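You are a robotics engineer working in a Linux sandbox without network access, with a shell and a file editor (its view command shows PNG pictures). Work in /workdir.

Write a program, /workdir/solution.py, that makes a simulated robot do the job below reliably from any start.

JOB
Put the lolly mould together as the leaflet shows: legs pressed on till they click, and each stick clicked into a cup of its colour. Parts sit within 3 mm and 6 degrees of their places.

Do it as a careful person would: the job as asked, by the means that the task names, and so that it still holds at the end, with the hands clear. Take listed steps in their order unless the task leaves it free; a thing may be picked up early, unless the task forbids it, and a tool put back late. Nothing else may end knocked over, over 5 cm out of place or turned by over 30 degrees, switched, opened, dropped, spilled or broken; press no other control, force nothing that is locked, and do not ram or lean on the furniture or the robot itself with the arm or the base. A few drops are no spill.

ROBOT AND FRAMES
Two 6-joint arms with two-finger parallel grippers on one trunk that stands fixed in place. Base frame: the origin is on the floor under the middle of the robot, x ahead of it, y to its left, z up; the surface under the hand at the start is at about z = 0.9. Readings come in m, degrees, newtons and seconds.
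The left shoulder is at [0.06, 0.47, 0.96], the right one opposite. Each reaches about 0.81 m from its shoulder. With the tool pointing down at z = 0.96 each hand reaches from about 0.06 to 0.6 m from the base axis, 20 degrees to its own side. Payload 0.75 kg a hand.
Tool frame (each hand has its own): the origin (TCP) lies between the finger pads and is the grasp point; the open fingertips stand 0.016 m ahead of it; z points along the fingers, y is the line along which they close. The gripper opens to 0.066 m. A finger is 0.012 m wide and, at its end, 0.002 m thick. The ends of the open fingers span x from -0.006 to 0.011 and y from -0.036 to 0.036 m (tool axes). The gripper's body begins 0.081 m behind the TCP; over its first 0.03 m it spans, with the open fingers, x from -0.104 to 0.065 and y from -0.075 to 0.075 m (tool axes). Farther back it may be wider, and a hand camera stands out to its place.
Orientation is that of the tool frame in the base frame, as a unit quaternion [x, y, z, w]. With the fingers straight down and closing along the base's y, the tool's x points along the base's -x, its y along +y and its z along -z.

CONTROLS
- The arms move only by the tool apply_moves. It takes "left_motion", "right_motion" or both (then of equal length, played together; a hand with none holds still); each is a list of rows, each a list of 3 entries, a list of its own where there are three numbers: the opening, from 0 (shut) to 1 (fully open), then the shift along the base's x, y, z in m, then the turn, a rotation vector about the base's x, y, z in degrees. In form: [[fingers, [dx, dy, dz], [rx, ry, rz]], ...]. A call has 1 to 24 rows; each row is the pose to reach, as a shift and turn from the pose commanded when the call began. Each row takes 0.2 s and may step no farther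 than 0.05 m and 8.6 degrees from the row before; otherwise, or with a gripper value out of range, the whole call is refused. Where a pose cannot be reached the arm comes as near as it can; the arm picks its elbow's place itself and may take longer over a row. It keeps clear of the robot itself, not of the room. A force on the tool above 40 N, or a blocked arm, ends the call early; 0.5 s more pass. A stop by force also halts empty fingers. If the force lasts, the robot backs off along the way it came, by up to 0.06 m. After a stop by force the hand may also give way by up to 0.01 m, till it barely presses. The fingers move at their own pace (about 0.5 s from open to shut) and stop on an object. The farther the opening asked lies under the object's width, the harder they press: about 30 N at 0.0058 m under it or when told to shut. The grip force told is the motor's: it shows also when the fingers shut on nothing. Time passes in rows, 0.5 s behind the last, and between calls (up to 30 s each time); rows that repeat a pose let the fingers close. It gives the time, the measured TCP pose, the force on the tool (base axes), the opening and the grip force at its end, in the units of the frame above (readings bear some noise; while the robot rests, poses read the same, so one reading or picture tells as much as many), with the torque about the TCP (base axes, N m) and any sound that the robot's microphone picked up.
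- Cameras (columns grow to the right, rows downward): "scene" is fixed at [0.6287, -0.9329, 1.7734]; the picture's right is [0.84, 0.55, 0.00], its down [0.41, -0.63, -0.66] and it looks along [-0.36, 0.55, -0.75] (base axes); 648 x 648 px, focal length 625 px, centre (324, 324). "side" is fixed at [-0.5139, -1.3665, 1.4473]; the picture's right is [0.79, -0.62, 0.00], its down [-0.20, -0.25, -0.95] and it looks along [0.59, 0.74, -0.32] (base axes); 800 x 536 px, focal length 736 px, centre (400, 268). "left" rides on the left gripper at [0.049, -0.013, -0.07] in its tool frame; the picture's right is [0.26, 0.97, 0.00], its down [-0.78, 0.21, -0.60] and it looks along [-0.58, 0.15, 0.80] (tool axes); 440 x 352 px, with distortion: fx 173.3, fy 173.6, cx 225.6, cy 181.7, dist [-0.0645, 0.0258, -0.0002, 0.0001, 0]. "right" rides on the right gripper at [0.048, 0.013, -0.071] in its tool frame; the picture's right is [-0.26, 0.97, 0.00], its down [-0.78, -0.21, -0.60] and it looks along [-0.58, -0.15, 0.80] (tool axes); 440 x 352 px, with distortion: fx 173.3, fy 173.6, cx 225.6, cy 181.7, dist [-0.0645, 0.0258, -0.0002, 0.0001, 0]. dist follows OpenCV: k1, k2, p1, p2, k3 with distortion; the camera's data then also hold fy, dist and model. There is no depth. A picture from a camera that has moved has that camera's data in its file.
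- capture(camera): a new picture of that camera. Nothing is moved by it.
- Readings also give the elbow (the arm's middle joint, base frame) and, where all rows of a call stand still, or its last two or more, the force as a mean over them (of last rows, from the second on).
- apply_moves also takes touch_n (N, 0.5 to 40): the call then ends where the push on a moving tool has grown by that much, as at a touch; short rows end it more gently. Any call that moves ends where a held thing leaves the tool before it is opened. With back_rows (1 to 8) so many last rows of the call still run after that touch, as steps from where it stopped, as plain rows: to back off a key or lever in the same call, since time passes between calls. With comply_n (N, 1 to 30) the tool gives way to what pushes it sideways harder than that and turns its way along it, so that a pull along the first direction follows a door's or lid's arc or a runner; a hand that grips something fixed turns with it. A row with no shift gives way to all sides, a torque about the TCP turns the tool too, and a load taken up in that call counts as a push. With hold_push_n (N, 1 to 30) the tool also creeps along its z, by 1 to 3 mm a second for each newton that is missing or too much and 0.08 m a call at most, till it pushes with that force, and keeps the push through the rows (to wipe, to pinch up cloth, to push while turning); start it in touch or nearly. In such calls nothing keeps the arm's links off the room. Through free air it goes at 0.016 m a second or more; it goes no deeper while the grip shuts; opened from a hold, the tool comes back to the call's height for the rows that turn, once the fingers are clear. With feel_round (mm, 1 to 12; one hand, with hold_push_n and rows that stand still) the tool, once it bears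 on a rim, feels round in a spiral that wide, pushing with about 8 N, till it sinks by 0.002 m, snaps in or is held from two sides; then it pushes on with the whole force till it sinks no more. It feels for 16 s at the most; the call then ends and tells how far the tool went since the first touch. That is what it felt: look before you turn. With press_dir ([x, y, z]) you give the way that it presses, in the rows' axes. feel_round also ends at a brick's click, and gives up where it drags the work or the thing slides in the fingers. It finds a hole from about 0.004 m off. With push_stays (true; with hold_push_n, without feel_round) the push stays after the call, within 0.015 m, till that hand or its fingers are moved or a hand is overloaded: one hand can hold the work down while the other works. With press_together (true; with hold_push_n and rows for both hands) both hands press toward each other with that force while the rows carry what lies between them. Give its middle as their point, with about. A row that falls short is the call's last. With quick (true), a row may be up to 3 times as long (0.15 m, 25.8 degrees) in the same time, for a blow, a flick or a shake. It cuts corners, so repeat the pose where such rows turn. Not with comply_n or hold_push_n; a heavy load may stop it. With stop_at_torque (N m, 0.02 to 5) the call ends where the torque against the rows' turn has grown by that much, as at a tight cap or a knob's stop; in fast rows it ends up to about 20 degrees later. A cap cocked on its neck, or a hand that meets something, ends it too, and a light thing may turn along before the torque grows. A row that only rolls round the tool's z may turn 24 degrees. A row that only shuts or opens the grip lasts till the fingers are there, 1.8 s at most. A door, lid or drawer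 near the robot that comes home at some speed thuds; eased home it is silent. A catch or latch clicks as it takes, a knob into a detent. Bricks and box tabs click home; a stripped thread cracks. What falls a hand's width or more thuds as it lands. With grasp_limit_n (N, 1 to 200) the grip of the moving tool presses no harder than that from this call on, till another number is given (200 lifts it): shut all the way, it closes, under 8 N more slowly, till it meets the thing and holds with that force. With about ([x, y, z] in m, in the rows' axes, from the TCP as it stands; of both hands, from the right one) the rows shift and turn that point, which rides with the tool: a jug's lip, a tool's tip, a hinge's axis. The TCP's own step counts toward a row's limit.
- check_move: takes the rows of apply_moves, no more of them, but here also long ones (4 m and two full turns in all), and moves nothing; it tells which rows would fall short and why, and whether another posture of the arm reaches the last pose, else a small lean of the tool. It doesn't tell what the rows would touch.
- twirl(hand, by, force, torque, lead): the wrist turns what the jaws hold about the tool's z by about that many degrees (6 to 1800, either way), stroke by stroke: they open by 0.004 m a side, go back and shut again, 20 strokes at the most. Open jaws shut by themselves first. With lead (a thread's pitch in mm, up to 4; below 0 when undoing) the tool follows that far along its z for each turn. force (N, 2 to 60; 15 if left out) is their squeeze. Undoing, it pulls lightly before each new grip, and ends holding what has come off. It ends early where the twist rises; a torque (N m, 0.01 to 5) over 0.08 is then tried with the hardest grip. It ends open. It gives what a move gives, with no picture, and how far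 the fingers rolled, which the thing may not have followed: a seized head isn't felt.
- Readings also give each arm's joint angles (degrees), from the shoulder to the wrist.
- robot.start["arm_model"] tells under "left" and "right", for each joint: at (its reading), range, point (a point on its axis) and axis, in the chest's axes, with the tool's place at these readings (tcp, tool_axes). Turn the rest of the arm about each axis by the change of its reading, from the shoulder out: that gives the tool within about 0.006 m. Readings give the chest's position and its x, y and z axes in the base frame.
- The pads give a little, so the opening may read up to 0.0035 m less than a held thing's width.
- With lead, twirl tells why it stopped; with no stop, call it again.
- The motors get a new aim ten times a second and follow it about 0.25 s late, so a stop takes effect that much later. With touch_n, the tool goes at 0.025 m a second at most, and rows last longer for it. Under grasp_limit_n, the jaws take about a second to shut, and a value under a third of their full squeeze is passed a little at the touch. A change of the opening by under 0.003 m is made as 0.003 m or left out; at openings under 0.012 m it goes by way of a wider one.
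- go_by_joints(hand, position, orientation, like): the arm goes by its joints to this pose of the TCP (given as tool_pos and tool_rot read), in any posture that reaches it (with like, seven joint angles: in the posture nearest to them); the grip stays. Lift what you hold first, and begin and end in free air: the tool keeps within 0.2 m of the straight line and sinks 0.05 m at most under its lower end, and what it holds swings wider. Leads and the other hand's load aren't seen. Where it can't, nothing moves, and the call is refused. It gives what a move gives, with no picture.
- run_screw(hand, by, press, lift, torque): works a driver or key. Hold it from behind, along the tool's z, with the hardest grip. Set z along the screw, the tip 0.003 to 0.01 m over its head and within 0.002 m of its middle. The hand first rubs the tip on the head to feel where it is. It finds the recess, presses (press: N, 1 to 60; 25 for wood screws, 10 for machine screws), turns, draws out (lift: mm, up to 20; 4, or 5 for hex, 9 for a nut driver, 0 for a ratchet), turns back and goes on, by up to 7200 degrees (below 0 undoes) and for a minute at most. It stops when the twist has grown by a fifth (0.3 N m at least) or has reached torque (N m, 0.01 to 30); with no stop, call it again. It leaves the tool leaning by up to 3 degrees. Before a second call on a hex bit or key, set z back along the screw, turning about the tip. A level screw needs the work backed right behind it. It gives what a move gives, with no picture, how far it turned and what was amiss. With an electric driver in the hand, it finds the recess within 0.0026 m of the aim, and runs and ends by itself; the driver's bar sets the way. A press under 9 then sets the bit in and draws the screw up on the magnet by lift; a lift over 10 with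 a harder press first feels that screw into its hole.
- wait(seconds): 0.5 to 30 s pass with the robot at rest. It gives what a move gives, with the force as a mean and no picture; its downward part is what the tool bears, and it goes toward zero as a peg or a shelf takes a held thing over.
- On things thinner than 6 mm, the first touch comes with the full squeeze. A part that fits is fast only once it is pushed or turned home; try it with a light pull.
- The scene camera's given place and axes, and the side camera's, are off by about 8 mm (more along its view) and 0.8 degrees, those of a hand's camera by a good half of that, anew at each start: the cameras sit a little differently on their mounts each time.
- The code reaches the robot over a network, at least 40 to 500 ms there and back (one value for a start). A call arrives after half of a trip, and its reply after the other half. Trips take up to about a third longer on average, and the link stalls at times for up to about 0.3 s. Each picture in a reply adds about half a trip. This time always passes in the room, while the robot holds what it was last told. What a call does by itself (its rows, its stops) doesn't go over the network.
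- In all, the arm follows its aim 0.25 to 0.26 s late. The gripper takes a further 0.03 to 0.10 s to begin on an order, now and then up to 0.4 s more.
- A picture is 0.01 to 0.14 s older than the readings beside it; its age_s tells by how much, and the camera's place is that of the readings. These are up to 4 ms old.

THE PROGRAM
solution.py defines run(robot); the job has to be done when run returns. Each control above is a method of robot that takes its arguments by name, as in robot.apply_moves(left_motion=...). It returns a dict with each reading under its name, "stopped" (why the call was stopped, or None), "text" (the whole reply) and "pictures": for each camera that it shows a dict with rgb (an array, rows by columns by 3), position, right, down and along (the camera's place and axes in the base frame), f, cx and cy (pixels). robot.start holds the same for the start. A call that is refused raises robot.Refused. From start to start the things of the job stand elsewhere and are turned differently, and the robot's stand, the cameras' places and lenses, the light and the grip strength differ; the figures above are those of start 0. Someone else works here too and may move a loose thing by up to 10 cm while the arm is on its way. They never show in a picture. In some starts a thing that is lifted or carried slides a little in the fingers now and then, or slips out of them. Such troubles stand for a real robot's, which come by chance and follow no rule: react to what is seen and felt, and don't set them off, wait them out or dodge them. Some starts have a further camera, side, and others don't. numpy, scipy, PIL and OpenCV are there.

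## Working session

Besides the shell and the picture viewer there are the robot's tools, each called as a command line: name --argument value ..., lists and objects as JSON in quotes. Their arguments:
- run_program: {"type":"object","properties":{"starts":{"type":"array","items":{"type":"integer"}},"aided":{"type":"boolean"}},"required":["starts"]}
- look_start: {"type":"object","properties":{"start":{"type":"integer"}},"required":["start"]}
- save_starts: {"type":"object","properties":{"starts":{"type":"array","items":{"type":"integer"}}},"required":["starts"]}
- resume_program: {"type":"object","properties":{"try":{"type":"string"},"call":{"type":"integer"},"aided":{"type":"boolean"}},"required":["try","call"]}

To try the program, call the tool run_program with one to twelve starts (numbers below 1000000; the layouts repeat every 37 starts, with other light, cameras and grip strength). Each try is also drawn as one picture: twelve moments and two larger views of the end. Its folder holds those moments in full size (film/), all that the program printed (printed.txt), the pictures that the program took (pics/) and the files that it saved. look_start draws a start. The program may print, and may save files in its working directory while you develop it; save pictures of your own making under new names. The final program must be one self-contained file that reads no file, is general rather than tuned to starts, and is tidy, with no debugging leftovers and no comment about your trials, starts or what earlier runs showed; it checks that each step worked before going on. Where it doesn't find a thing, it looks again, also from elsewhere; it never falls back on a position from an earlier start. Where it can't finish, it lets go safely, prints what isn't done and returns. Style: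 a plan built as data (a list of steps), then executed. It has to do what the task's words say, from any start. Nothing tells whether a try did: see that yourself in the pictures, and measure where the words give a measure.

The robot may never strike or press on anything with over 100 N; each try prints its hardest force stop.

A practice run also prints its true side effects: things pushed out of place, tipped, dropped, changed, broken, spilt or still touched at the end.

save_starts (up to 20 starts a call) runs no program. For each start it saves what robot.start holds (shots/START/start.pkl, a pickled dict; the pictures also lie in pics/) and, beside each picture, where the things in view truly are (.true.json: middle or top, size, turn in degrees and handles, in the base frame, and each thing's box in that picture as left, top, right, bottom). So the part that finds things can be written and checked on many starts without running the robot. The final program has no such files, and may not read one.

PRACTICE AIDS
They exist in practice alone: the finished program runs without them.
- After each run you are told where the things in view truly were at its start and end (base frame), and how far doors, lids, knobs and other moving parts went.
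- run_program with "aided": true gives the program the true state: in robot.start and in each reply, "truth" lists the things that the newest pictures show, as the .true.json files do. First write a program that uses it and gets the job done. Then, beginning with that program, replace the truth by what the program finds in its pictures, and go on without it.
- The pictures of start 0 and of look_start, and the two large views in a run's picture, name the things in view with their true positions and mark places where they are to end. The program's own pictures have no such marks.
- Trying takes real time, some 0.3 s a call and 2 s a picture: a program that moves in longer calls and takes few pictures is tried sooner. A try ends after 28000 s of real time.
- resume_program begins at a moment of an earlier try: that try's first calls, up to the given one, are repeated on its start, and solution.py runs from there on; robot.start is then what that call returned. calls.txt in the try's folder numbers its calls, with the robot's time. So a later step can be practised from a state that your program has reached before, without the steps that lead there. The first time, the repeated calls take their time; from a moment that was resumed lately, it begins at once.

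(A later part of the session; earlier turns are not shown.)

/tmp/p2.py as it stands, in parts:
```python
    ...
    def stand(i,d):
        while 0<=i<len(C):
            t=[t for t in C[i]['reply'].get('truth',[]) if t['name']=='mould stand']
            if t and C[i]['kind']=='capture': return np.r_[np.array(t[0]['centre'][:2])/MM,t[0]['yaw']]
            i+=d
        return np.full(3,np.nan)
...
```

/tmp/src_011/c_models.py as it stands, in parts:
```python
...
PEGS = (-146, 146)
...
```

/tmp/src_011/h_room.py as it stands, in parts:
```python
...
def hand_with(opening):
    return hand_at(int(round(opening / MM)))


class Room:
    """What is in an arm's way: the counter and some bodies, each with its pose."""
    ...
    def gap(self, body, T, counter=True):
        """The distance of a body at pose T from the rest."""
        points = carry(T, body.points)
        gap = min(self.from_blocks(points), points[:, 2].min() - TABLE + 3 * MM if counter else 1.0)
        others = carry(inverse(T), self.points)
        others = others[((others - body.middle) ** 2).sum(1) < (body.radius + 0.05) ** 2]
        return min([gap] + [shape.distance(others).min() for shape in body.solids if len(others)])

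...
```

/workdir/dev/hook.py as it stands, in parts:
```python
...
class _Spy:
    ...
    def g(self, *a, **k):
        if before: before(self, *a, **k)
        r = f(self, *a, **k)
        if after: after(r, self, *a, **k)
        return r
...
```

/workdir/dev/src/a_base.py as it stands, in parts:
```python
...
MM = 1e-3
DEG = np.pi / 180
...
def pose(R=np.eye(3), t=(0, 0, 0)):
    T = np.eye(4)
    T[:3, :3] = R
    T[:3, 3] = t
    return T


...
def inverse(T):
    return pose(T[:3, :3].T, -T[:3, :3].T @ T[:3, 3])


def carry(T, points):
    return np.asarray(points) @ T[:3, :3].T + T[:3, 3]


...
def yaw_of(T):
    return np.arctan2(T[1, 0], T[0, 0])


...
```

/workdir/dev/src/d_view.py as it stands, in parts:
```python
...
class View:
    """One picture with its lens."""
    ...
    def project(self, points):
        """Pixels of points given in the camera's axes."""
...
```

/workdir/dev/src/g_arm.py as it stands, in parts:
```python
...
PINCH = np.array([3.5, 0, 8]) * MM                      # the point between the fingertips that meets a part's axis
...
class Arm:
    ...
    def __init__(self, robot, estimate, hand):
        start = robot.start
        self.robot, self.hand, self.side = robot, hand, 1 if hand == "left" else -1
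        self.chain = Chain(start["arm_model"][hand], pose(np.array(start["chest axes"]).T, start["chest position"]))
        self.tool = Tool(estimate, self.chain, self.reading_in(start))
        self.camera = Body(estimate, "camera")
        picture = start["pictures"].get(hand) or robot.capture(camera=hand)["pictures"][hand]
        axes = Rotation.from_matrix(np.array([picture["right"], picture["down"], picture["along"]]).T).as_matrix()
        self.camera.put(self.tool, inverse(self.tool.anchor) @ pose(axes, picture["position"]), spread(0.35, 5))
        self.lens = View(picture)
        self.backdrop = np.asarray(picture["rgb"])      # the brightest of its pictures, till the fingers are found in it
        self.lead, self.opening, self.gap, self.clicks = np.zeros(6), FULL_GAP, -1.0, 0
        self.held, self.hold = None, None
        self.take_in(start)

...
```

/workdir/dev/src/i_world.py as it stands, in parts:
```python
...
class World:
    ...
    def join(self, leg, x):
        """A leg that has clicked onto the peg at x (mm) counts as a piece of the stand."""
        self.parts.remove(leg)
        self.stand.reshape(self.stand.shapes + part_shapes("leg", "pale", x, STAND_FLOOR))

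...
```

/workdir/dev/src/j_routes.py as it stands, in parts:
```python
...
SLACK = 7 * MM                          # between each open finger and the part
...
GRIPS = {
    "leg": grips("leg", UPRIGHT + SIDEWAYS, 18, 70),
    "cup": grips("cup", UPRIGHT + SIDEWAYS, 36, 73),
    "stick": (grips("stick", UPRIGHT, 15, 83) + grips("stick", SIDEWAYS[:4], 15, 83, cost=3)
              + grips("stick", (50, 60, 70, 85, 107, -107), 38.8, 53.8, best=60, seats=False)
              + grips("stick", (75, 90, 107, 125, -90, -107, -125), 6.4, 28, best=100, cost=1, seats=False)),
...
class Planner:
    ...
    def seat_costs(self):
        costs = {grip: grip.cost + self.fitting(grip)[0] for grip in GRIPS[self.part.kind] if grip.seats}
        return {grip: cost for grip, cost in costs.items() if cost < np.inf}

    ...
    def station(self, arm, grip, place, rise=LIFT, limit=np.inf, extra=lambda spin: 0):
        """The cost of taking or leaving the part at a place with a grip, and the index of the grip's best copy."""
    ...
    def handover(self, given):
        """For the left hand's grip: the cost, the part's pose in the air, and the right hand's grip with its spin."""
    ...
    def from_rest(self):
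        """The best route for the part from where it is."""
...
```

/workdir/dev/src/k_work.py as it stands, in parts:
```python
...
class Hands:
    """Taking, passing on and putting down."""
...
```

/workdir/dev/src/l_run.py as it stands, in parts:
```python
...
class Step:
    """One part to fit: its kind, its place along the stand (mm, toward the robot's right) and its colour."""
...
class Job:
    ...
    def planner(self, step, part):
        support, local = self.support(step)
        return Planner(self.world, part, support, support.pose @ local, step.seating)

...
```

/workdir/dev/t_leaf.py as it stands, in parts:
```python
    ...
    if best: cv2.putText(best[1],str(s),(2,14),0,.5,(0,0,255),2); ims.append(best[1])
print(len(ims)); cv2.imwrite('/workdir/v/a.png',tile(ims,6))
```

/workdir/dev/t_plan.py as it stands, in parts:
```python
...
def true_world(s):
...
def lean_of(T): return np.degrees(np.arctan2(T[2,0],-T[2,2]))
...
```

```bash
cd /workdir/dev; cat src/l_run.py; cat build.py hook.py
```

```text
# ---------------------------------------------------------------- the job

class Seating:
    """How a kind of part is fitted. Lengths are in mm, heights count from the seat."""

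    def __init__(self, on, z, halts, end, inside, clicks, vague=None):
        self.on, self.z = on, z     # what bears it, and the seat's height on that
        self.halts = halts          # the heights at which it is lined up, with tolerances
        self.end = end              # how far it is then lowered
        self.inside = inside        # how low it gets only when it is in
        self.clicks = clicks        # whether it has to be pressed till it clicks
        self.vague = vague          # how well the hand's own camera should tell the seat's place


SEATINGS = {
    "leg": Seating("stand", STAND_FLOOR, [(36, 8), (19, 1.1)], end=7, inside=10.5, clicks=True, vague=0.4),
    "bar": Seating("stand", STAND_FLOOR + SHOULDER, [(48, 8), (21, 1.1)], end=0, inside=5, clicks=False),
    "cup": Seating("bar", BAR_TOP - COLLAR, [(75, 3.5), (25, 2.5)], end=2, inside=9, clicks=False, vague=1.0),
    "stick": Seating("cup", CUP_TOP - DISC, [(64, 6), (13, 1.2)], end=0, inside=3.2, clicks=True, vague=0.45),
}
PUSHES = (23, 27, 32)       # N
# Where to aim (mm beside the seat, in the part's axes) when a part does not go in.
AIMS = [(0, 0), (0, 0), (-1.8, 0), (1.8, 0), (0, 1.8), (0, -1.8), (-3.5, 0), (3.5, 0)]
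ATTEMPTS = 8


class Step:
    """One part to fit: its kind, its place along the stand (mm, toward the robot's right) and its colour."""

    def __init__(self, kind, x=0, colour=None):
        self.kind, self.x, self.colour, self.seating = kind, x, colour, SEATINGS[kind]

    def __str__(self):
        return " ".join(filter(None, [self.colour, self.kind, f"at {self.x} mm"]))


# The leaflet's steps. Its colours run from left to right; the work goes the other way.
PLAN = ([Step("leg", x) for x in PEGS[::-1]] + [Step("bar")]
        + [Step(kind, x, colour) for kind in ("cup", "stick") for x, colour in zip(CUP_HOLES[::-1], COLOURS[::-1] * 2)])


class Job:
    def __init__(self, robot):
        self.world = World(robot)
        self.hands = Hands(self.world)
        self.done = {}      # the fitted part for each (kind, x)

    def ready(self, step):
        """Whether what bears the step's part is in place."""
        needs = {"leg": [], "bar": [("leg", x) for x in PEGS], "cup": [("bar", 0)], "stick": [("cup", step.x)]}
        return all(need in self.done for need in needs[step.kind])

    def support(self, step):
        """What bears a step's part, and the seat's pose on it."""
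        seating = step.seating
        if seating.on == "cup":
            return self.done["cup", step.x], at(z=seating.z * MM)
        return getattr(self.world, seating.on), at(step.x * MM, 0, seating.z * MM)

    def planner(self, step, part):
        support, local = self.support(step)
        return Planner(self.world, part, support, support.pose @ local, step.seating)

    def holder(self):
        return next((arm for arm in self.world.arms[::-1] if arm.held), None)

    def choose(self, step):
        """A planner and a route for the part that is in a hand, or else for a loose one that suits the step."""
        world, arm = self.world, self.holder()
        loose = [part for part in world.parts if part not in world.seated and (part.kind, part.colour) == (step.kind, step.colour)]
        if not any(part.known for part in loose):
            world.find(loose[0], world.kit.pose[:3, 3])
        for part in [arm.held] if arm else sorted((part for part in loose if part.known), key=lambda part: part.pose[1, 3]):
            planner = self.planner(step, part)
            route = planner.from_hand(arm) if arm else planner.from_rest()
            if route.cost < np.inf:
                return planner, route
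        if not arm:
            world.lost.update({part: part.pose[:3, 3] for part in loose if part.known})
            for part in loose:
                part.known = False
        raise Failed(f"no {step.kind} could be taken")

    def fetch(self, step):
        """Gets a part for the step into the right hand."""
        planner, route = self.choose(step)
        for _ in range(4):
            if not self.holder():
                self.hands.take(route.arm, planner.part, route.grip, route.spin)
            if route.then == "hand over":
                self.hands.hand_over(planner)
            if route.then != "set down":
                return
            self.hands.set_down(route.arm, route.spot)
            planner = self.planner(step, planner.part)
            route = planner.from_rest()
            if route.cost == np.inf:
                break
        raise Failed(f"the {planner.part} could not be brought to the right hand")

    def observe(self, support):
        """Looks at the held part and at what is to bear it. The bar hides that from its own hand, so the other one looks."""
        world, part = self.world, self.world.right.held
        view = self.hands.check_hold(world.right, support)
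        if part is world.bar:
            view = world.look(world.left, part)
        trusted, self.hands.doubted = part is self.hands.doubted, part
        if not trusted and not view.fits[part] and view.fits[part].count > 24:
            raise Failed(f"the {part} is not seen in the fingers")
        fits = [result for body, result in view.fits.items() if body is world.stand or body in world.seated]
        if max(result.score for result in fits) < 0.5 and sum(result.count for result in fits) > 40:
            world.lose(world.stand)
            raise Failed("the stand is not where it was")

    def push_home(self, step, target):
        """Lowers the lined-up part, and presses it if it has to click. Tells whether it is home."""
        world, arm, seating = self.world, self.world.right, step.seating
        part, clicks = arm.held, arm.clicks
        with suppress(Failed):
            arm.glide(carrying(arm, target(), seating.end), pace=5 * MM, free=False)
        part.loosen(spread([0.3, 3, 0.3], [1, 0.2, 1]), PINCH)
        if part is world.bar:
            world.stand.loosen(spread([0, 0, 0.3], [1, 1, 0]))
            self.observe(world.stand)
        above = part.off(target())[1]
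        inside = above < seating.inside * MM
        if step.kind == "leg" and not inside:       # it stands on top of the peg, which tells its height
            motion = adjoint(inverse(part.pose)) @ (part.jacobian() - world.stand.jacobian())
            world.estimate.measure(motion[5], (PEG_TOP - STAND_FLOOR - 0.5) * MM - above, 0.8 * MM)
        if inside and seating.clicks:
            for newtons in PUSHES:
                if arm.clicks == clicks:
                    with suppress(Failed):
                        arm.press(newtons)
            arm.press(0)
        world.stand.loosen(spread([0, 0, 0.8], [2.5, 2.5, 0]) / (1 if seating.on == "stand" else 2))
        return arm.clicks > clicks if seating.clicks else inside

    def insert(self, step, support, local):
        """Lines the held part up and pushes it home, feeling round its place if it does not go in."""
        arm = self.world.right
        for number, aim in enumerate(AIMS):
            def target():
                return support.pose @ local @ at(*np.multiply(aim, MM))
            for index, (height, tolerance) in enumerate(step.seating.halts):
                if index:
                    arm.glide(carrying(arm, target(), height), pace=9 * MM)
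                if index or not number:
                    self.hands.line_up(arm, target, height, tolerance, lambda: self.observe(support))
            if self.push_home(step, target):
                return
        arm.hold = Grip(step.kind, arm.hold.tool, arm.hold.width, seats=step.kind == "bar")
        raise Failed(f"the {arm.held} does not go in")

    def seat(self, step):
        world, hands, arm = self.world, self.hands, self.world.right
        part, grip = arm.held, arm.hold
        support, local = self.support(step)
        rise, (_, i) = step.seating.halts[0][0], self.planner(step, part).fitting(grip)
        if i is None:
            raise Failed(f"the {part} cannot be fitted with this grip")
        local = local @ grip.spins[i]
        hands.aim = support.pose @ local @ grip.tool
        world.make_way(arm, hands.aim)
        world.travel(arm, carrying(arm, support.pose @ local, rise + 3))
        if part is world.bar:
            world.face(world.left, carry(world.stand.pose, [-0.05, 0, 0.08]), 0.27, slant=36 * DEG)
        try:
            self.insert(step, support, local)
        except Failed:
            arm.glide(raised(arm.tool.pose, max(0, rise * MM - part.off(support.pose @ local)[1])))
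            raise
        part.put(support, local, spread(1.5, 1.5))
        hands.let_go(arm, grip)
        world.make_way(arm, hands.aim)
        if not step.seating.clicks:
            self.verify(part, support, local)
        part.put(support, local, spread(0.1, 0.3) if part is world.bar else spread(0.5, [0.5, 0.5, 0.3]))
        self.done[step.kind, step.x] = part
        if step.kind == "leg":
            world.join(part, step.x)
        else:
            world.seated.add(part)

    def verify(self, part, support, local):
        """Sees that a part which does not click has stayed in its place, if need be from farther off too."""
        world, arm = self.world, self.world.right
        for distance in (None, 0.18, 0.26):
            if distance:
                world.inspect(arm, carry(part.pose, part.middle), distance)
            if world.look(arm, part).fits[part]:
                beside, above, tilt = part.off(support.pose @ local)
                if beside < 4.5 * MM and abs(above) < 3.5 * MM and tilt < 5 * DEG:
                    return
        world.lose(part)
        raise Failed(f"the {part} does not sit in its place")

    def perform(self, step):
        self.world.setbacks = []
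        for _ in range(ATTEMPTS):
            try:
                self.world.survey()
                self.fetch(step)
                self.seat(step)
                return
            except Failed as trouble:
                print(f"{step}: {trouble}")
            self.world.setbacks.append(self.hands.aim)
            with suppress(Failed):
                self.hands.sort_out()
        for _ in range(3):
            with suppress(Failed):
                self.put_away(step)

    def put_away(self, step):
        """Sets down what is still in a hand."""
        arm = self.holder()
        if arm:
            planner = self.planner(step, arm.held)
            route = planner.set_down(arm, {arm.hold: 0}, planner.spots(True) + planner.spots(False))
            if route.cost < np.inf:
                return self.hands.set_down(arm, route.spot)
            part = arm.held
            drop = carry(part.pose, part.points)[:, 2].min() - self.world.ground(part.pose[:3, 3])
            with suppress(Failed):
                arm.glide(self.hands.above_ground(arm, raised(arm.tool.pose, -drop)), pace=5 * MM, free=False)
            self.world.lose(part)
            self.hands.let_go(arm, arm.hold)


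def run(robot):
    job = Job(robot)
    for step in PLAN:
        if job.ready(step):
            job.perform(step)
    for arm in job.world.arms:
        with suppress(Failed):
            job.world.park(arm)
    undone = [str(step) for step in PLAN if (step.kind, step.x) not in job.done]
    print("Not done: " + ", ".join(undone) if undone else "The mould is put together.")
"build.py [final] | [exp=FILE] [resume=RUN:CALL]"
import sys,glob,pickle,zlib,base64,os
d=os.path.dirname(os.path.abspath(__file__))
src=''.join(open(f).read() for f in sorted(glob.glob(d+'/src/*.py')))
args=dict((a.split('=')+[''])[:2] for a in sys.argv[1:])
if 'final' not in args:
    src+=open(d+'/hook.py').read()
    if 'exp' in args: src+='\n'+open(args['exp']).read()+'\n_EXPERIMENT = experiment\n'
    if 'resume' in args:
        run,n=args['resume'].split(':'); L=pickle.load(open(glob.glob(f'/workdir/runs/{run}*/log.pkl')[0],'rb'))
        st=[e['state'] for e in L if e['kind']=='state' and e['state']['n']==int(n)][-1]
        start=dict(L[0]['reply']); start['pictures']={c:{k:v for k,v in p.items() if k!='rgb'} for c,p in start['pictures'].items()}
        src+='\n_RESUME = %r\n'%base64.b64encode(zlib.compress(pickle.dumps((st,start)))).decode()
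open('/workdir/solution.py','w').write(src); compile(src,'s','exec'); print(len(src.split('\n')),'lines')


# ================================================================ development hook
import pickle as _pk, time as _tm, traceback as _tb, base64 as _b64, zlib as _zl
np.set_printoptions(precision=1, suppress=True, linewidth=200)
_LOG = []; _NOW = [0.0, 0]; _JOB = []; _T0 = _tm.time()
def _say(*a):
    print('%4d %5.0f' % (_NOW[1], _NOW[0]), *a, file=_OUT); _OUT.flush()
class _Spy:
    def __init__(s, robot):
        s.r = robot; s.start = robot.start; s.Refused = robot.Refused
        _LOG.append(dict(kind='start', reply=dict(robot.start)))
    def __getattr__(s, name):
        def call(**kw):
            t = _tm.time(); rep = getattr(s.r, name)(**kw); _NOW[1] += 1; _NOW[0] = rep.get('time_s', _NOW[0])
            _LOG.append(dict(kind=name, kw=kw, reply=dict(rep), real=_tm.time() - t, n=_NOW[1]))
            extra = [l for l in rep['text'].split('\n') if l and not l.startswith(('time_s', 'left', 'right', 'chest', 'stops so far', 'head pan'))]
            if name != 'capture' and (rep['stopped'] or extra): _say('   REPLY', rep['stopped'], extra)
            return rep
        return call
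def _bodies(w): return w.__dict__.setdefault("_B", [w.left.tool, w.right.tool, w.left.camera, w.right.camera, w.kit, w.surroundings, w.stand] + w.parts)
def _state(job):
    w = job.world; B = _bodies(w); ix = lambda b: None if b is None else B.index(b)
    return dict(mean=w.estimate.mean.copy(), cov=w.estimate.cov.copy(), bodies=[(ix(b.parent), b.anchor.copy(), b.known) for b in B],
                arms=[(None, a.lead.copy(), a.opening, a.backdrop is None, ix(a.held), (a.held.kind, a.hold.tool, a.hold.width, a.hold.seats) if a.held else None, a.gap) for a in w.arms],
                seated=[ix(p) for p in w.seated], steps=[ix(job.done.get((s.kind, s.x))) for s in PLAN], lost={ix(b): p for b, p in w.lost.items()}, n=_NOW[1], t=_NOW[0])
def _restore(job, st):
    w = job.world; B = _bodies(w); g = lambda i: None if i is None else B[i]
    w.estimate.restore((st['mean'], st['cov']))
    for b, (p, a, k) in zip(B, st['bodies']): b.parent, b.anchor, b.known = g(p), a, k
    for a, (play, lead, opening, looks, held, hold, gap) in zip(w.arms, st['arms']):
        a.lead, a.opening, a.held = lead, opening, g(held); a.backdrop = None
        a.hold = None if not a.held else GRIPS[a.held.kind][hold] if isinstance(hold, int) else Grip(*hold[:3], seats=hold[3])
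        a.gap = gap; a.tool.reshape(hand_shapes(gap)); a.tool.gains = a.tool.gains_at(a.tool.anchor); a.angles = a.chain.solve(a.tool.anchor)[0]
    w.seated = {B[i] for i in st['seated']}
    job.done = {(s.kind, s.x): B[i] for s, i in zip(PLAN, st['steps']) if i is not None}; w.lost = {B[i]: p for i, p in st.get('lost', {}).items()}
    for (k, x), p in job.done.items():
        if k == 'leg' and p not in w.seated: w.join(p, x)
    _NOW[:] = st['t'], st['n']
def _wrap(cls, name, before=None, after=None):
    f = getattr(cls, name)
    def g(self, *a, **k):
        if before: before(self, *a, **k)
        r = f(self, *a, **k)
        if after: after(r, self, *a, **k)
        return r
    setattr(cls, name, g)
def _mark(tag):
    _LOG.append(dict(kind='state', tag=tag, state=_state(_JOB[0])))
def _watched(view, self, arm, *parts):
    _mark('watch ' + arm.hand); e = inverse(arm.tool.anchor) @ arm.tool.pose
    held = ''
    if arm.held:
        d = arm.held.local @ arm.hold.tool; held = ' held %s %s' % (rotvec(d) / DEG, (carry(d, PINCH) - PINCH) / MM)
    _say('   watch', arm.hand[0], ' '.join('%s %.2f/%d/%.1f%s' % (b.kind, f.score, f.count, f.surprise, '' if f else '!') for b, f in view.fits.items() if f.count > 5), 'err', rotvec(e) / DEG, e[:3, 3] / MM, held)
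def _install():
    _wrap(Job, '__init__', after=lambda r, self, robot: (_JOB.append(self), _bodies(self.world)))
    _wrap(Job, 'fetch', lambda self, step: (_mark('fetch'), _say('FETCH', step, 'real %.0f' % (_tm.time() - _T0))))
    _wrap(Job, 'seat', lambda self, step: (_mark('seat'), _say('SEAT', step)))
    _wrap(Hands, 'take', lambda self, arm, part, grip, spin: _say(' take', arm.hand, part, 'lean %.0f' % -np.degrees(np.arctan2(grip.tool[2, 0], -grip.tool[2, 2])), 'w %.0f' % (grip.width / MM), part.pose[:3, 3] / MM))
    _wrap(Hands, 'hand_over', lambda self, *a: (_mark('hand over'), _say(' hand over')))
    _wrap(Hands, 'set_down', lambda self, arm, spot: (_mark('set down'), _say(' set down', spot[:3, 3] / MM)))
    _wrap(World, 'look', after=_watched)
    _wrap(Failed, '__init__', lambda self, why: _say('!! FAILED', why))
    _wrap(Job, 'push_home', after=lambda r, self, step, target: (_mark('pushed'), _say('  PUSHED', step.kind, r)))
    _wrap(Arm, 'grip', after=lambda r, self, o: _say('   grip', self.hand[0], 'gap %.1f' % (self.gap / MM), 'F', self.force))
    _wrap(Arm, 'press', after=lambda r, self, *a, **k: _say('   press', a, 'F', self.force, 'pos', self.tool.anchor[:3, 3] / MM))
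    _wrap(Arm, 'glide', after=lambda r, self, *a, **k: _say('   glide', self.hand[0], 'miss', (self.tool.pose[:3, 3] - a[-1][:3, 3]) / MM, rotvec(self.tool.pose @ inverse(a[-1])) / DEG, 'F', self.force))
    _wrap(Body, 'off', after=lambda r, self, place: _say('   off %.1f up %.1f tilt %.1f' % (r[0] / MM, r[1] / MM, r[2] / DEG), (self.pose[:3, 3] - place[:3, 3]) / MM))
    _wrap(World, 'inspect', lambda self, arm, point, *a: _say(' inspect', arm.hand, point / MM))
    _wrap(World, 'scan', after=lambda r, self, *a, **k: (_mark('scan ' + a[1].hand), _say('   missing', [str(p) for p in self.parts if not p.known], [(c[0], s.round()) for c, s in self.hints])))
    _wrap(World, 'search', after=lambda r, self, view, arm, seeds, *a: _say('   search', [str(b) for b in seeds], r, (self.in_kit(carry(r.pose, r.middle)), r.pose[:3, 2]) if r and self.kit.known else ''))
_real_run = run
def run(robot):
    global _OUT
    _OUT = open('trace.txt', 'w')
    _install()
    try:
        spy = _Spy(robot)
        if _RESUME:
            st, start = _pk.loads(_zl.decompress(_b64.b64decode(_RESUME)))
            spy.start = start; _LOG[0] = dict(kind='start', reply=start, resume=st)
            _wrap(Job, '__init__', after=lambda r, self, robot: _restore(self, st))
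            _perform = Job.perform; Job.perform = lambda self, step: (step.kind, step.x) in self.done or _perform(self, step)
        (_EXPERIMENT or _real_run)(spy)
    except BaseException:
        _say(_tb.format_exc()); print(_tb.format_exc()[-600:])
    finally:
        _say('END real %.0f' % (_tm.time() - _T0)); print('calls', _NOW[1], 'robot s', _NOW[0], 'real s %.0f' % (_tm.time() - _T0))
        _pk.dump(_LOG, open('log.pkl', 'wb'))
_EXPERIMENT = None
_RESUME = None
```

```bash
sleep 240; cat /tmp/m1.txt | cut -c1-200 | head -80; echo ----; cat /tmp/m2.txt | cut -c1-200 | head -80; pgrep -f mock.py
```

```text
1 cpu 104 calls 261 pics 80 robot 592 s []
33 cpu 111 calls 233 pics 72 robot 534 s []
----
25 cpu 110 calls 220 pics 70 robot 503 s []
23 cpu 10 calls 32 pics 8 robot 70 s ['bar at 0 mm: no bar could be taken @fetch>choose']
13 cpu 101 calls 247 pics 76 robot 556 s []
7305
```

```bash
cd /workdir/dev; cat mock.py; cat t_plan.py; cat /tmp/m1.txt
```

```text
"kinematic mock: true layouts, perfect perception; catches logic and planning errors"
from t_plan import *
import traceback
class Mock:
    class Refused(Exception): pass
    def __init__(s,d):
        s.start=d; s.T={h:toolpose(d,h) for h in HANDS}; s.gap={h:.066 for h in HANDS}; s.width={h:0 for h in HANDS}; s.calls=s.pics=s.rows=0; s.t=0
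    def reply(s):
        r=dict(stopped=None,text='',time_s=s.t)
        for h in HANDS: r.update({h+'_tool_pos':s.T[h][:3,3],h+'_tool_rot':Rotation.from_matrix(s.T[h][:3,:3]).as_quat(),h+'_wrist_force':[0,0,0],h+'_finger_gap':s.gap[h],h+'_gripper_force':0})
        return r
    def apply_moves(s,**kw):
        s.calls+=1; n=0
        for h in HANDS:
            rows=kw.get(h+'_motion')
            if not rows: continue
            assert len(rows)<=24; last=(np.zeros(3),np.eye(3)); n=len(rows)
            for g,d,rv in rows:
                R=rot(np.array(rv)*DEG)
                if np.linalg.norm(np.array(d)-last[0])>.05 or np.linalg.norm(rotvec(R@last[1].T))>8.6*DEG: raise s.Refused('row too long')
                last=(np.array(d),R)
            s.T[h]=pose(R@s.T[h][:3,:3],s.T[h][:3,3]+d); s.gap[h]=max(g*.066,s.width[h]) if g<.01 else g*.066
        s.t+=.5+.2*n; return s.reply()
    def capture(s,camera):
        s.pics+=1; s.t+=.5; return dict(pictures={camera:s.start['pictures'][camera]})
import lib
lib.fit=lambda view,camera,body,others,limit=30: Fit(body,100,100,0)
lib.PLAY=np.full(6,1e-5); lib.PLAY_PER_LOAD=np.zeros(6); Chain.load=lambda s,a: np.zeros(6); _p=Arm.press
def pr(s,n): s.clicks+=1; s.robot.calls+=1; s.robot.t+=2
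Arm.press=pr
_c=Hands.close_on
def c(self,arm,part,grip,spin): arm.robot.width[arm.hand]=grip.width; return _c(self,arm,part,grip,spin)
Hands.close_on=c
def play(s):
    import t_plan
    t_plan.Fake=Mock; W=true_world(s); job=Job.__new__(Job); job.world=W; job.hands=Hands(W); job.done={}; t0=time.time(); R=W.left.robot; out=[]
    for step in PLAN:
        try: job.fetch(step); job.seat(step)
        except Failed as e:
            out.append(f'{step}: {e} @'+'>'.join(f.name for f in traceback.extract_tb(e.__traceback__)[1:])); break
    print(s,'cpu %.0f calls %d pics %d robot %.0f s'%(time.time()-t0,R.calls,R.pics,R.t),out,flush=True)
if __name__=='__main__':
    for s in map(int,sys.argv[1:]): play(s)
from lib import *
from t_world import CUPC,STC
import sys
class Fake:
    class Refused(Exception): pass
    def __init__(s,d): s.start=d
def things(s):
    th={}
    for f in glob.glob(f'/workdir/shots/{s}/pics/*.true.json'):
        j=json.load(open(f))
        for t in (j if isinstance(j,list) else j['things']): th[(t['name'],tuple(t['centre']))]=t
    return list(th.values())
def lying_pose(t):
    # truth yaw of a lying stick: heading of its own x axis; both senses are tried by the caller
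    T=at(yaw=(t['yaw']+LY)*DEG)@lying('stick')[0]; c=carry(T,[0,0,.0475]); return shifted(T,np.r_[np.array(t['centre'][:2])-c[:2],TABLE])
LY=0
def true_world(s):
    d=pickle.load(open(f'/workdir/shots/{s}/start.pkl','rb')); W=World(Fake(d)); th=things(s); z=spread(0,0)
    bar=[truth_pose(t)[1] for t in th if t['name']=='holder bar'][0]; K=at(*bar[:2,3],TABLE,yaw_of(bar))
    W.kit.put(None,K,z); W.surroundings.put(W.kit,np.eye(4),z); W.bar.put(W.kit,at(z=.014),z)
    loose=[]
    def new(k,c): return next(p for p in W.parts if not p.known and p.kind==k and (c=='?' or p.colour==c))
    for t in th:
        k,T=truth_pose(t)
        if k=='stand': W.stand.put(None,at(*T[:2,3],TABLE,(yaw_of(T)%np.pi)-np.pi),z)
        elif k=='leg': new(k,None).put(None,T,z)
        elif k in('cup','stick'):
            if T is None: loose.append((k,lying_pose(t))); continue
            x,y,_=(inverse(K)@T)[:3,3]/MM; sl=min(KIT_SLOTS,key=lambda v:abs(v-x))
            if abs(sl-x)<4 and abs(y-KIT_ROWS[k])<4: new(k,(CUPC if k=='cup' else STC)[sl]).put(None,T,z)
            else: loose.append((k,T))
    for k,T in loose: new(k,'?').put(None,T,z)
    return W
def seats():
    b=STAND_FLOOR+SHOULDER; c=b+BAR_TOP-COLLAR; order=list(zip(CUP_HOLES,COLOURS*2))
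    return ([('leg',None,at(x*MM,0,STAND_FLOOR*MM),.022) for x in PEGS[::-1]]+[('bar',None,at(z=b*MM),.025)]
      +[('cup',col,at(x*MM,0,c*MM+.003),.073) for x,col in order]+[('stick',col,at(x*MM,0,(c+CUP_TOP-DISC)*MM),.064) for x,col in order])
def lean_of(T): return np.degrees(np.arctan2(T[2,0],-T[2,2]))
if __name__=='__main__':
  for s in map(int,sys.argv[1:]):
    W=true_world(s); out=[]; t0=time.time()
    for kind,col,local,rise in seats():
        cands=[p for p in W.parts if (p.kind,p.colour)==(kind,col) and p not in W.seated]
        p=min(cands,key=lambda p:p.pose[1,3]); t=time.time()
        pl=Planner(W,p,W.stand.pose@local,rise); r=pl.from_rest()
        ly='~' if abs(p.pose[2,2])<.5 else ''
        out.append('%s%s:%s%s %.0f %s'%(kind[0],ly,{'seat':'D','hand over':'H','set down':'S',None:'NONE'}[r.then],r.arm.hand[0] if r.arm else '',r.cost,'%.0f'%-lean_of(r.grip.tool) if r.arm else 'seatgrips %d'%len(pl.seat_costs)))
        p.put(W.stand,shifted(local,-UP*.003*(kind=='cup')),spread(0,0)); W.seated.add(p)
    print(s,'%.0fs'%(time.time()-t0),' | '.join(out),flush=True)
1 cpu 104 calls 261 pics 80 robot 592 s []
33 cpu 111 calls 233 pics 72 robot 534 s []
```

```bash
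cd /workdir/dev; cat > t_barplan.py <<'E'
from t_plan import *
def setup(s):
    W=true_world(s); job=Job.__new__(Job); job.world=W; job.hands=Hands(W); job.done={}
    legs=[p for p in W.parts if p.kind=='leg']
    for leg,x in zip(legs,PEGS): W.join(leg,x)
    return W,job
if __name__=='__main__':
  for s in map(int,sys.argv[1:]):
    W,job=setup(s); t=time.time()
    pl=job.planner(Step('bar'),W.bar); r=pl.from_rest()
    print(s,'kit',(W.kit.pose[:2,3]/MM).round(),round(yaw_of(W.kit.pose)/DEG),'stand',(W.stand.pose[:2,3]/MM).round(),round(yaw_of(W.stand.pose)/DEG),r.then,r.arm and r.arm.hand,'%.1f'%r.cost,
      'seat',{(round(-lean_of(g.tool)),round(carry(g.tool,PINCH)[0]/MM)):round(c,1) for g,c in pl.seat_costs.items()} if 0 else sorted(round(float(c),1) for c in pl.seat_costs.values()),'%.0fs'%(time.time()-t),flush=True)
E
(python3 t_barplan.py $(seq 0 18) > /tmp/b1.txt 2>&1 &); python3 t_barplan.py $(seq 19 36) > /tmp/b2.txt 2>&1; sleep 5; cat /tmp/b1.txt /tmp/b2.txt; cat /tmp/m1.txt
```

```text
0 kit [297. 175.] -88 stand [ 380. -247.] -87 hand over left 14.7 seat [0.5, 0.6, 1.2, 2.1, 3.7, 5.3] 2s
1 kit [393. 178.] -88 stand [ 470. -240.] -90 hand over left 15.5 seat [0.5, 0.6, 1.1, 2.1, 2.4, 3.7, 4.1, 7.0] 2s
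2 kit [406. 170.] -90 stand [ 483. -225.] -90 hand over left 15.5 seat [0.5, 0.6, 1.1, 2.1, 3.6, 4.0, 4.0, 7.8] 1s
3 kit [293. 231.] -92 stand [ 351. -213.] -98 hand over left 15.3 seat [0.3, 0.5, 1.0, 2.0, 4.1, 5.9] 1s
4 kit [306. 170.] -90 stand [ 374. -230.] -89 hand over left 13.5 seat [0.5, 0.6, 1.1, 2.1, 2.6, 3.7, 4.1, 8.3] 3s
5 kit [356. 270.] -90 stand [ 416. -168.] -90 hand over left 17.6 seat [0.4, 0.5, 1.0, 2.1, 3.8, 6.6] 2s
6 kit [342.  71.] -87 stand [ 427. -324.] -94 hand over left 13.8 seat [0.6, 0.7, 1.2, 2.2, 2.5, 3.8, 4.2, 7.1] 2s
7 kit [280. 233.] -90 stand [ 363. -198.] -93 hand over left 16.3 seat [0.4, 0.5, 1.0, 2.0, 3.6] 1s
8 kit [344. 233.] -90 stand [ 423. -196.] -86 hand over left 16.6 seat [0.5, 0.6, 1.1, 2.1, 3.7] 1s
9 kit [290. 227.] -91 stand [ 362. -175.] -89 hand over left 13.6 seat [0.4, 0.5, 1.0, 2.1, 3.6, 4.2] 2s
10 kit [291. 177.] -88 stand [ 377. -241.] -91 hand over left 13.5 seat [0.5, 0.6, 1.1, 2.1, 2.9, 3.7, 4.1] 3s
11 kit [406. 120.] -90 stand [ 476. -287.] -90 hand over left 15.6 seat [0.6, 0.7, 1.2, 2.2, 3.6, 3.7, 4.1, 9.6] 1s
12 kit [406. 170.] -90 stand [ 442. -275.] -78 hand over left 20.4 seat [0.7, 0.8, 1.2, 2.3, 3.9] 1s
13 kit [356. 170.] -90 stand [ 420. -240.] -90 hand over left 13.8 seat [0.5, 0.6, 1.1, 2.1, 2.9, 3.7, 4.1, 7.0] 2s
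14 kit [391. 231.] -88 stand [ 465. -175.] -93 hand over left 15.3 seat [0.4, 0.5, 1.0, 2.3, 3.5, 3.9, 5.1, 6.9] 2s
15 kit [306. 220.] -90 stand [ 373. -180.] -90 hand over left 13.4 seat [0.4, 0.5, 1.0, 2.1, 2.4, 3.6, 4.0, 7.0] 3s
16 kit [356. 170.] -90 stand [ 420. -240.] -90 hand over left 13.8 seat [0.5, 0.6, 1.1, 2.1, 2.9, 3.7, 4.1, 7.0] 1s
17 kit [341. 232.] -92 stand [ 425. -178.] -93 hand over left 16.4 seat [0.4, 0.5, 1.0, 2.1, 3.6] 1s
18 kit [281. 134.] -90 stand [ 386. -312.] -88 hand over left 20.7 seat [0.6, 0.7, 2.2, 7.9] 2s
19 kit [286. 222.] -89 stand [ 337. -213.] -89 hand over left 13.7 seat [0.4, 0.6, 1.1, 2.1, 2.5, 3.6, 6.7] 2s
20 kit [306. 120.] -90 stand [ 390. -297.] -91 hand over left 16.6 seat [0.6, 0.7, 1.2, 2.1, 3.8, 7.6] 2s
21 kit [333. 189.] -90 stand [ 431. -220.] -88 hand over left 16.5 seat [0.5, 0.6, 1.1, 2.1, 3.7] 2s
22 kit [356. 120.] -90 stand [ 398. -279.] -84 hand over left 13.9 seat [0.6, 0.7, 1.2, 2.2, 2.5, 3.8, 4.2, 7.1] 2s
23 kit [406. 170.] -90 stand [ 444. -307.] -95 None None inf seat [0.6, 0.7, 1.2, 2.2, 7.8] 1s
24 kit [406. 120.] -90 stand [ 470. -290.] -90 hand over left 15.6 seat [0.6, 0.7, 1.2, 2.2, 2.9, 3.7, 4.1, 7.0] 1s
25 kit [284.  73.] -88 stand [ 370. -340.] -90 hand over left 13.7 seat [0.7, 0.7, 1.3, 2.2, 3.4, 3.8, 4.2] 2s
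26 kit [306. 170.] -90 stand [ 365. -222.] -93 hand over left 13.4 seat [0.4, 0.5, 1.0, 2.1, 2.4, 3.6, 4.0, 7.0] 3s
27 kit [306. 220.] -90 stand [ 381. -207.] -87 hand over left 16.4 seat [0.5, 0.6, 1.1, 2.1, 3.7] 1s
28 kit [297. 181.] -88 stand [ 382. -240.] -93 hand over left 13.5 seat [0.5, 0.6, 1.1, 2.1, 2.5, 3.6, 4.1, 8.8] 3s
29 kit [356. 120.] -90 stand [ 394. -332.] -106 hand over left 13.8 seat [0.5, 0.6, 1.1, 2.1, 2.5, 3.7, 4.1, 7.0] 2s
30 kit [298. 226.] -89 stand [ 305. -172.] -87 hand over left 13.3 seat [0.4, 0.5, 1.0, 2.0, 2.4, 3.5, 4.0, 6.9] 2s
31 kit [287. 140.] -91 stand [ 377. -332.] -90 set down right 25.4 seat [0.6, 0.7, 2.2] 1s
32 kit [456. 270.] -90 stand [ 536. -145.] -88 hand over left 18.9 seat [3.9, 5.7, 6.5] 1s
33 kit [293. 128.] -93 stand [ 371. -291.] -89 hand over left 16.6 seat [0.6, 0.7, 1.2, 2.1, 3.8] 1s
34 kit [356. 220.] -90 stand [ 419. -191.] -94 hand over left 13.7 seat [0.4, 0.5, 1.0, 2.1, 2.4, 3.6, 4.0, 6.9] 3s
35 kit [306. 120.] -90 stand [ 366. -286.] -92 hand over left 13.6 seat [0.5, 0.6, 1.2, 2.1, 2.5, 3.7, 4.1, 7.1] 3s
36 kit [301. 229.] -90 stand [ 279. -224.] -89 hand over left 13.4 seat [0.4, 0.5, 1.0, 2.0, 2.4, 3.6, 4.0, 7.0] 2s
1 cpu 104 calls 261 pics 80 robot 592 s []
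33 cpu 111 calls 233 pics 72 robot 534 s []
32 cpu 95 calls 286 pics 84 robot 669 s []
```

```bash
cd /workdir/dev; diff /tmp/src_011/j_routes.py src/j_routes.py; grep -h "take.*bar\|SEAT bar" /workdir/runs/011_*/trace.txt | head -20
```

```text
12c12
<     """A way to hold a part: the tool's pose in the part's frame, with the copies that the part's symmetry gives."""
---
>     """A way to hold a part: the tool's pose in the part's frame, with its copies round a round part."""
15c15
<         self.spins = np.array([at(yaw=spin * DEG) for spin in range(0, 360, 180 if kind == "bar" else 15)])
---
>         self.spins = np.array([at(yaw=spin * DEG) for spin in range(0, 360, 360 if kind == "bar" else 15)])
32,33c32,34
<     "bar": (grips("bar", (0, 15, 25, 35, 45), 48, 5, best=25) + grips("bar", (28, 34, 40), 48, 5, x=-44, best=25, cost=3)
<             + [grip for x in (-88, 88) for grip in grips("bar", (-12, 0, 12, 24), 14, 8.5, x, 90, best=5, seats=False)]),
---
>     "bar": (grips("bar", (0, 15, 25, 35, 45), 48, 5, 0, 180, best=25) + grips("bar", (28, 34, 40), 48, 5, 44, 180, best=25, cost=3)
>             + [grip for x, heading in product((-88, 88), (-90, 90))
>                for grip in grips("bar", (-12, 0, 12, 24), 14, 8.5, x, heading, best=5, seats=False)]),
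  66   144  take left bar lean 12 w 14 [396.4 177.8 913.9]
  78   168  take left bar lean 12 w 14 [396.7 188.6 913.4]
  94   216 SEAT bar at 0 mm
  57   118  take left bar lean 12 w 14 [405.  171.7 914.1]
  75   150 SEAT bar at 0 mm
  58   116  take left bar lean -0 w 14 [290.3 230.6 914.2]
  73   147 SEAT bar at 0 mm
  51   125  take left bar lean -0 w 14 [305.7 172.2 914.1]
  66   162 SEAT bar at 0 mm
  76   159  take left bar lean -0 w 14 [348.4  63.8 914.3]
  91   191 SEAT bar at 0 mm
  62   126  take left bar lean -0 w 14 [279.  227.7 914.3]
  77   158 SEAT bar at 0 mm
```

```bash
cd /workdir/dev; cat > t_barplan2.py <<'E'
from t_barplan import *
def nm(g): return (round(carry(g.tool,PINCH)[0]/MM), round(np.degrees(np.arctan2(g.tool[1,2],g.tool[0,2]))) , round(np.degrees(np.arccos(-g.tool[2,2]))))
for s in map(int,sys.argv[1:]):
    W,job=setup(s); pl=job.planner(Step('bar'),W.bar)
    print(s,'seat',{nm(g):round(float(c),1) for g,c in pl.seat_costs.items()})
    for g in GRIPS['bar']:
        if g.seats: continue
        c=pl.station(W.left,g,W.bar.pose)[0]
        if c<np.inf:
            giver = Room([(hand_with(g.width + SLACK), g.tool)])
            h=pl.handover(g)
            print('  left',nm(g),'%.1f'%c,'handover %.1f'%h[0],h[2] and nm(h[2]), h[1] is not None and ((h[1][:3,3]/MM).round(),round(yaw_of(h[1])/DEG)),'gaps',{nm(k):round(giver.gap(hand_with(k.span),k.tool,False)/MM) for k in GRIPS['bar'] if k.seats})
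E
python3 t_barplan2.py 23 31 18 32
```

```text
23 seat {(0, 0, 0): 2.2, (0, 180, 15): 0.7, (0, 180, 25): 0.6, (0, 180, 35): 1.2, (44, 180, 28): 7.8}
  left (-88, -90, 12) 3.4 handover inf None False gaps {(0, 0, 0): -30, (0, 180, 15): -28, (0, 180, 25): -19, (0, 180, 35): -7, (0, 180, 45): 8, (44, 180, 28): 5, (44, 180, 34): 12, (44, 180, 40): 25}
  left (-88, 0, 0) 3.1 handover inf None False gaps {(0, 0, 0): -23, (0, 180, 15): -22, (0, 180, 25): -17, (0, 180, 35): -5, (0, 180, 45): 9, (44, 180, 28): 7, (44, 180, 34): 15, (44, 180, 40): 25}
  left (-88, 90, 12) 4.2 handover inf None False gaps {(0, 0, 0): -33, (0, 180, 15): -28, (0, 180, 25): -20, (0, 180, 35): -8, (0, 180, 45): 7, (44, 180, 28): 4, (44, 180, 34): 12, (44, 180, 40): 25}
  left (88, 90, 12) 4.3 handover inf None False gaps {(0, 0, 0): -18, (0, 180, 15): -37, (0, 180, 25): -26, (0, 180, 35): -34, (0, 180, 45): -37, (44, 180, 28): -37, (44, 180, 34): -34, (44, 180, 40): -34}
  left (88, 0, 0) 3.2 handover inf None False gaps {(0, 0, 0): -13, (0, 180, 15): -21, (0, 180, 25): -25, (0, 180, 35): -25, (0, 180, 45): -28, (44, 180, 28): -24, (44, 180, 34): -31, (44, 180, 40): -30}
  left (88, 90, 12) 4.2 handover inf None False gaps {(0, 0, 0): -20, (0, 180, 15): -37, (0, 180, 25): -35, (0, 180, 35): -35, (0, 180, 45): -38, (44, 180, 28): -35, (44, 180, 34): -37, (44, 180, 40): -36}
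  left (88, 90, 24) 5.0 handover inf None False gaps {(0, 0, 0): -20, (0, 180, 15): -25, (0, 180, 25): -28, (0, 180, 35): -37, (0, 180, 45): -32, (44, 180, 28): -29, (44, 180, 34): -32, (44, 180, 40): -25}
31 seat {(0, 0, 0): 2.2, (0, 180, 15): 0.7, (0, 180, 25): 0.6}
  left (-88, 90, 12) 4.2 handover inf None False gaps {(0, 0, 0): -30, (0, 180, 15): -28, (0, 180, 25): -19, (0, 180, 35): -7, (0, 180, 45): 8, (44, 180, 28): 5, (44, 180, 34): 12, (44, 180, 40): 25}
  left (-88, -90, 12) 3.4 handover inf None False gaps {(0, 0, 0): -30, (0, 180, 15): -28, (0, 180, 25): -19, (0, 180, 35): -7, (0, 180, 45): 8, (44, 180, 28): 5, (44, 180, 34): 12, (44, 180, 40): 25}
  left (-88, 0, 0) 3.2 handover inf None False gaps {(0, 0, 0): -23, (0, 180, 15): -22, (0, 180, 25): -17, (0, 180, 35): -5, (0, 180, 45): 9, (44, 180, 28): 7, (44, 180, 34): 15, (44, 180, 40): 25}
  left (-88, 90, 12) 4.2 handover inf None False gaps {(0, 0, 0): -33, (0, 180, 15): -28, (0, 180, 25): -20, (0, 180, 35): -8, (0, 180, 45): 7, (44, 180, 28): 4, (44, 180, 34): 12, (44, 180, 40): 25}
  left (-88, 90, 24) 5.1 handover inf None False gaps {(0, 0, 0): -21, (0, 180, 15): -18, (0, 180, 25): -11, (0, 180, 35): -5, (0, 180, 45): 8, (44, 180, 28): 5, (44, 180, 34): 13, (44, 180, 40): 25}
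  left (88, 90, 12) 4.1 handover inf None False gaps {(0, 0, 0): -18, (0, 180, 15): -37, (0, 180, 25): -26, (0, 180, 35): -34, (0, 180, 45): -37, (44, 180, 28): -37, (44, 180, 34): -34, (44, 180, 40): -34}
  left (88, -90, 12) 3.5 handover inf None False gaps {(0, 0, 0): -18, (0, 180, 15): -37, (0, 180, 25): -26, (0, 180, 35): -34, (0, 180, 45): -37, (44, 180, 28): -37, (44, 180, 34): -34, (44, 180, 40): -34}
  left (88, 0, 0) 3.3 handover inf None False gaps {(0, 0, 0): -13, (0, 180, 15): -21, (0, 180, 25): -25, (0, 180, 35): -25, (0, 180, 45): -28, (44, 180, 28): -24, (44, 180, 34): -31, (44, 180, 40): -30}
  left (88, 90, 12) 4.3 handover inf None False gaps {(0, 0, 0): -20, (0, 180, 15): -37, (0, 180, 25): -35, (0, 180, 35): -35, (0, 180, 45): -38, (44, 180, 28): -35, (44, 180, 34): -37, (44, 180, 40): -36}
  left (88, 90, 24) 5.2 handover inf None False gaps {(0, 0, 0): -20, (0, 180, 15): -25, (0, 180, 25): -28, (0, 180, 35): -37, (0, 180, 45): -32, (44, 180, 28): -29, (44, 180, 34): -32, (44, 180, 40): -25}
18 seat {(0, 0, 0): 2.2, (0, 180, 15): 0.7, (0, 180, 25): 0.6, (44, 180, 28): 7.9}
  left (-88, 90, 12) 4.2 handover inf None False gaps {(0, 0, 0): -30, (0, 180, 15): -28, (0, 180, 25): -19, (0, 180, 35): -7, (0, 180, 45): 8, (44, 180, 28): 5, (44, 180, 34): 12, (44, 180, 40): 25}
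  left (-88, -90, 12) 3.4 handover inf None False gaps {(0, 0, 0): -30, (0, 180, 15): -28, (0, 180, 25): -19, (0, 180, 35): -7, (0, 180, 45): 8, (44, 180, 28): 5, (44, 180, 34): 12, (44, 180, 40): 25}
  left (-88, 0, 0) 3.2 handover 13.4 (44, 180, 28) (array([ 311.,   70., 1050.]), -120) gaps {(0, 0, 0): -23, (0, 180, 15): -22, (0, 180, 25): -17, (0, 180, 35): -5, (0, 180, 45): 9, (44, 180, 28): 7, (44, 180, 34): 15, (44, 180, 40): 25}
  left (-88, 90, 12) 4.2 handover inf None False gaps {(0, 0, 0): -33, (0, 180, 15): -28, (0, 180, 25): -20, (0, 180, 35): -8, (0, 180, 45): 7, (44, 180, 28): 4, (44, 180, 34): 12, (44, 180, 40): 25}
  left (-88, 90, 24) 5.2 handover 14.2 (44, 180, 28) (array([ 361.,   70., 1050.]), -120) gaps {(0, 0, 0): -21, (0, 180, 15): -18, (0, 180, 25): -11, (0, 180, 35): -5, (0, 180, 45): 8, (44, 180, 28): 5, (44, 180, 34): 13, (44, 180, 40): 25}
  left (88, 90, 12) 4.1 handover inf None False gaps {(0, 0, 0): -18, (0, 180, 15): -37, (0, 180, 25): -26, (0, 180, 35): -34, (0, 180, 45): -37, (44, 180, 28): -37, (44, 180, 34): -34, (44, 180, 40): -34}
  left (88, -90, 12) 3.6 handover inf None False gaps {(0, 0, 0): -18, (0, 180, 15): -37, (0, 180, 25): -26, (0, 180, 35): -34, (0, 180, 45): -37, (44, 180, 28): -37, (44, 180, 34): -34, (44, 180, 40): -34}
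  left (88, 0, 0) 3.3 handover inf None False gaps {(0, 0, 0): -13, (0, 180, 15): -21, (0, 180, 25): -25, (0, 180, 35): -25, (0, 180, 45): -28, (44, 180, 28): -24, (44, 180, 34): -31, (44, 180, 40): -30}
  left (88, 90, 12) 4.3 handover inf None False gaps {(0, 0, 0): -20, (0, 180, 15): -37, (0, 180, 25): -35, (0, 180, 35): -35, (0, 180, 45): -38, (44, 180, 28): -35, (44, 180, 34): -37, (44, 180, 40): -36}
  left (88, 90, 24) 5.2 handover inf None False gaps {(0, 0, 0): -20, (0, 180, 15): -25, (0, 180, 25): -28, (0, 180, 35): -37, (0, 180, 45): -32, (44, 180, 28): -29, (44, 180, 34): -32, (44, 180, 40): -25}
32 seat {(0, 180, 35): 3.9, (44, 180, 28): 6.5, (44, 180, 34): 5.7}
  left (-88, 90, 12) 4.8 handover 16.1 (44, 180, 34) (array([486.,   0., 970.]), -90) gaps {(0, 0, 0): -30, (0, 180, 15): -28, (0, 180, 25): -19, (0, 180, 35): -7, (0, 180, 45): 8, (44, 180, 28): 5, (44, 180, 34): 12, (44, 180, 40): 25}
  left (-88, -90, 12) 3.3 handover inf None False gaps {(0, 0, 0): -30, (0, 180, 15): -28, (0, 180, 25): -19, (0, 180, 35): -7, (0, 180, 45): 8, (44, 180, 28): 5, (44, 180, 34): 12, (44, 180, 40): 25}
  left (-88, 0, 0) 3.1 handover inf None False gaps {(0, 0, 0): -23, (0, 180, 15): -22, (0, 180, 25): -17, (0, 180, 35): -5, (0, 180, 45): 9, (44, 180, 28): 7, (44, 180, 34): 15, (44, 180, 40): 25}
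  left (-88, 90, 12) 4.0 handover 15.6 (44, 180, 34) (array([ 486.,   70., 1010.]), -105) gaps {(0, 0, 0): -33, (0, 180, 15): -28, (0, 180, 25): -20, (0, 180, 35): -8, (0, 180, 45): 7, (44, 180, 28): 4, (44, 180, 34): 12, (44, 180, 40): 25}
  left (-88, 90, 24) 4.7 handover 9.1 (44, 180, 34) (array([ 486.,   70., 1010.]), -135) gaps {(0, 0, 0): -21, (0, 180, 15): -18, (0, 180, 25): -11, (0, 180, 35): -5, (0, 180, 45): 8, (44, 180, 28): 5, (44, 180, 34): 13, (44, 180, 40): 25}
  left (88, 90, 12) 4.5 handover inf None False gaps {(0, 0, 0): -18, (0, 180, 15): -37, (0, 180, 25): -26, (0, 180, 35): -34, (0, 180, 45): -37, (44, 180, 28): -37, (44, 180, 34): -34, (44, 180, 40): -34}
  left (88, -90, 12) 3.4 handover inf None False gaps {(0, 0, 0): -18, (0, 180, 15): -37, (0, 180, 25): -26, (0, 180, 35): -34, (0, 180, 45): -37, (44, 180, 28): -37, (44, 180, 34): -34, (44, 180, 40): -34}
  left (88, 0, 0) 3.1 handover inf None False gaps {(0, 0, 0): -13, (0, 180, 15): -21, (0, 180, 25): -25, (0, 180, 35): -25, (0, 180, 45): -28, (44, 180, 28): -24, (44, 180, 34): -31, (44, 180, 40): -30}
  left (88, 90, 12) 4.1 handover inf None False gaps {(0, 0, 0): -20, (0, 180, 15): -37, (0, 180, 25): -35, (0, 180, 35): -35, (0, 180, 45): -38, (44, 180, 28): -35, (44, 180, 34): -37, (44, 180, 40): -36}
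  left (88, 90, 24) 4.9 handover inf None False gaps {(0, 0, 0): -20, (0, 180, 15): -25, (0, 180, 25): -28, (0, 180, 35): -37, (0, 180, 45): -32, (44, 180, 28): -29, (44, 180, 34): -32, (44, 180, 40): -25}
```

```bash
cd /workdir/dev; cat > t_edge.py <<'E'
from t_plan import *
tiles=[]
for s in (23,31,18,32,30,3):
    W=true_world(s); d=W.left.robot.start; p=d['pictures']['scene']; v=View(p)
    C=pose(np.array([p['right'],p['down'],p['along']]).T,p['position']); im=np.ascontiguousarray(p['rgb']).copy(); S=2
    im=cv2.resize(im,None,fx=S,fy=S,interpolation=cv2.INTER_CUBIC)
    def px(P): return v.project(carry(inverse(C)@W.kit.pose,np.array(P)*MM))*S+.5
    for y,c in ((-31,(0,255,0)),(-90,(255,0,0)),(-130,(0,0,255))):
        for x in range(-200,700,20): cv2.circle(im,tuple(np.int32(px([x,y,0]))),1,c,-1)
    for x in (0,200,400,630): cv2.putText(im,str(x),tuple(np.int32(px([x,-150,0]))),0,.4,(255,255,0),1)
    m=np.int32(px([300,50,0])); im=np.pad(im,((400,400),(400,400),(0,0)))[m[1]+400-300:m[1]+400+250,m[0]+400-300:m[0]+400+300].copy(); cv2.putText(im,str(s),(5,20),0,.7,(255,0,0),2); tiles.append(im)
cv2.imwrite('/workdir/v/a.png',np.vstack([np.hstack(tiles[:3]),np.hstack(tiles[3:])])[...,::-1])
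E
python3 t_edge.py
```

```text
(no output)
```

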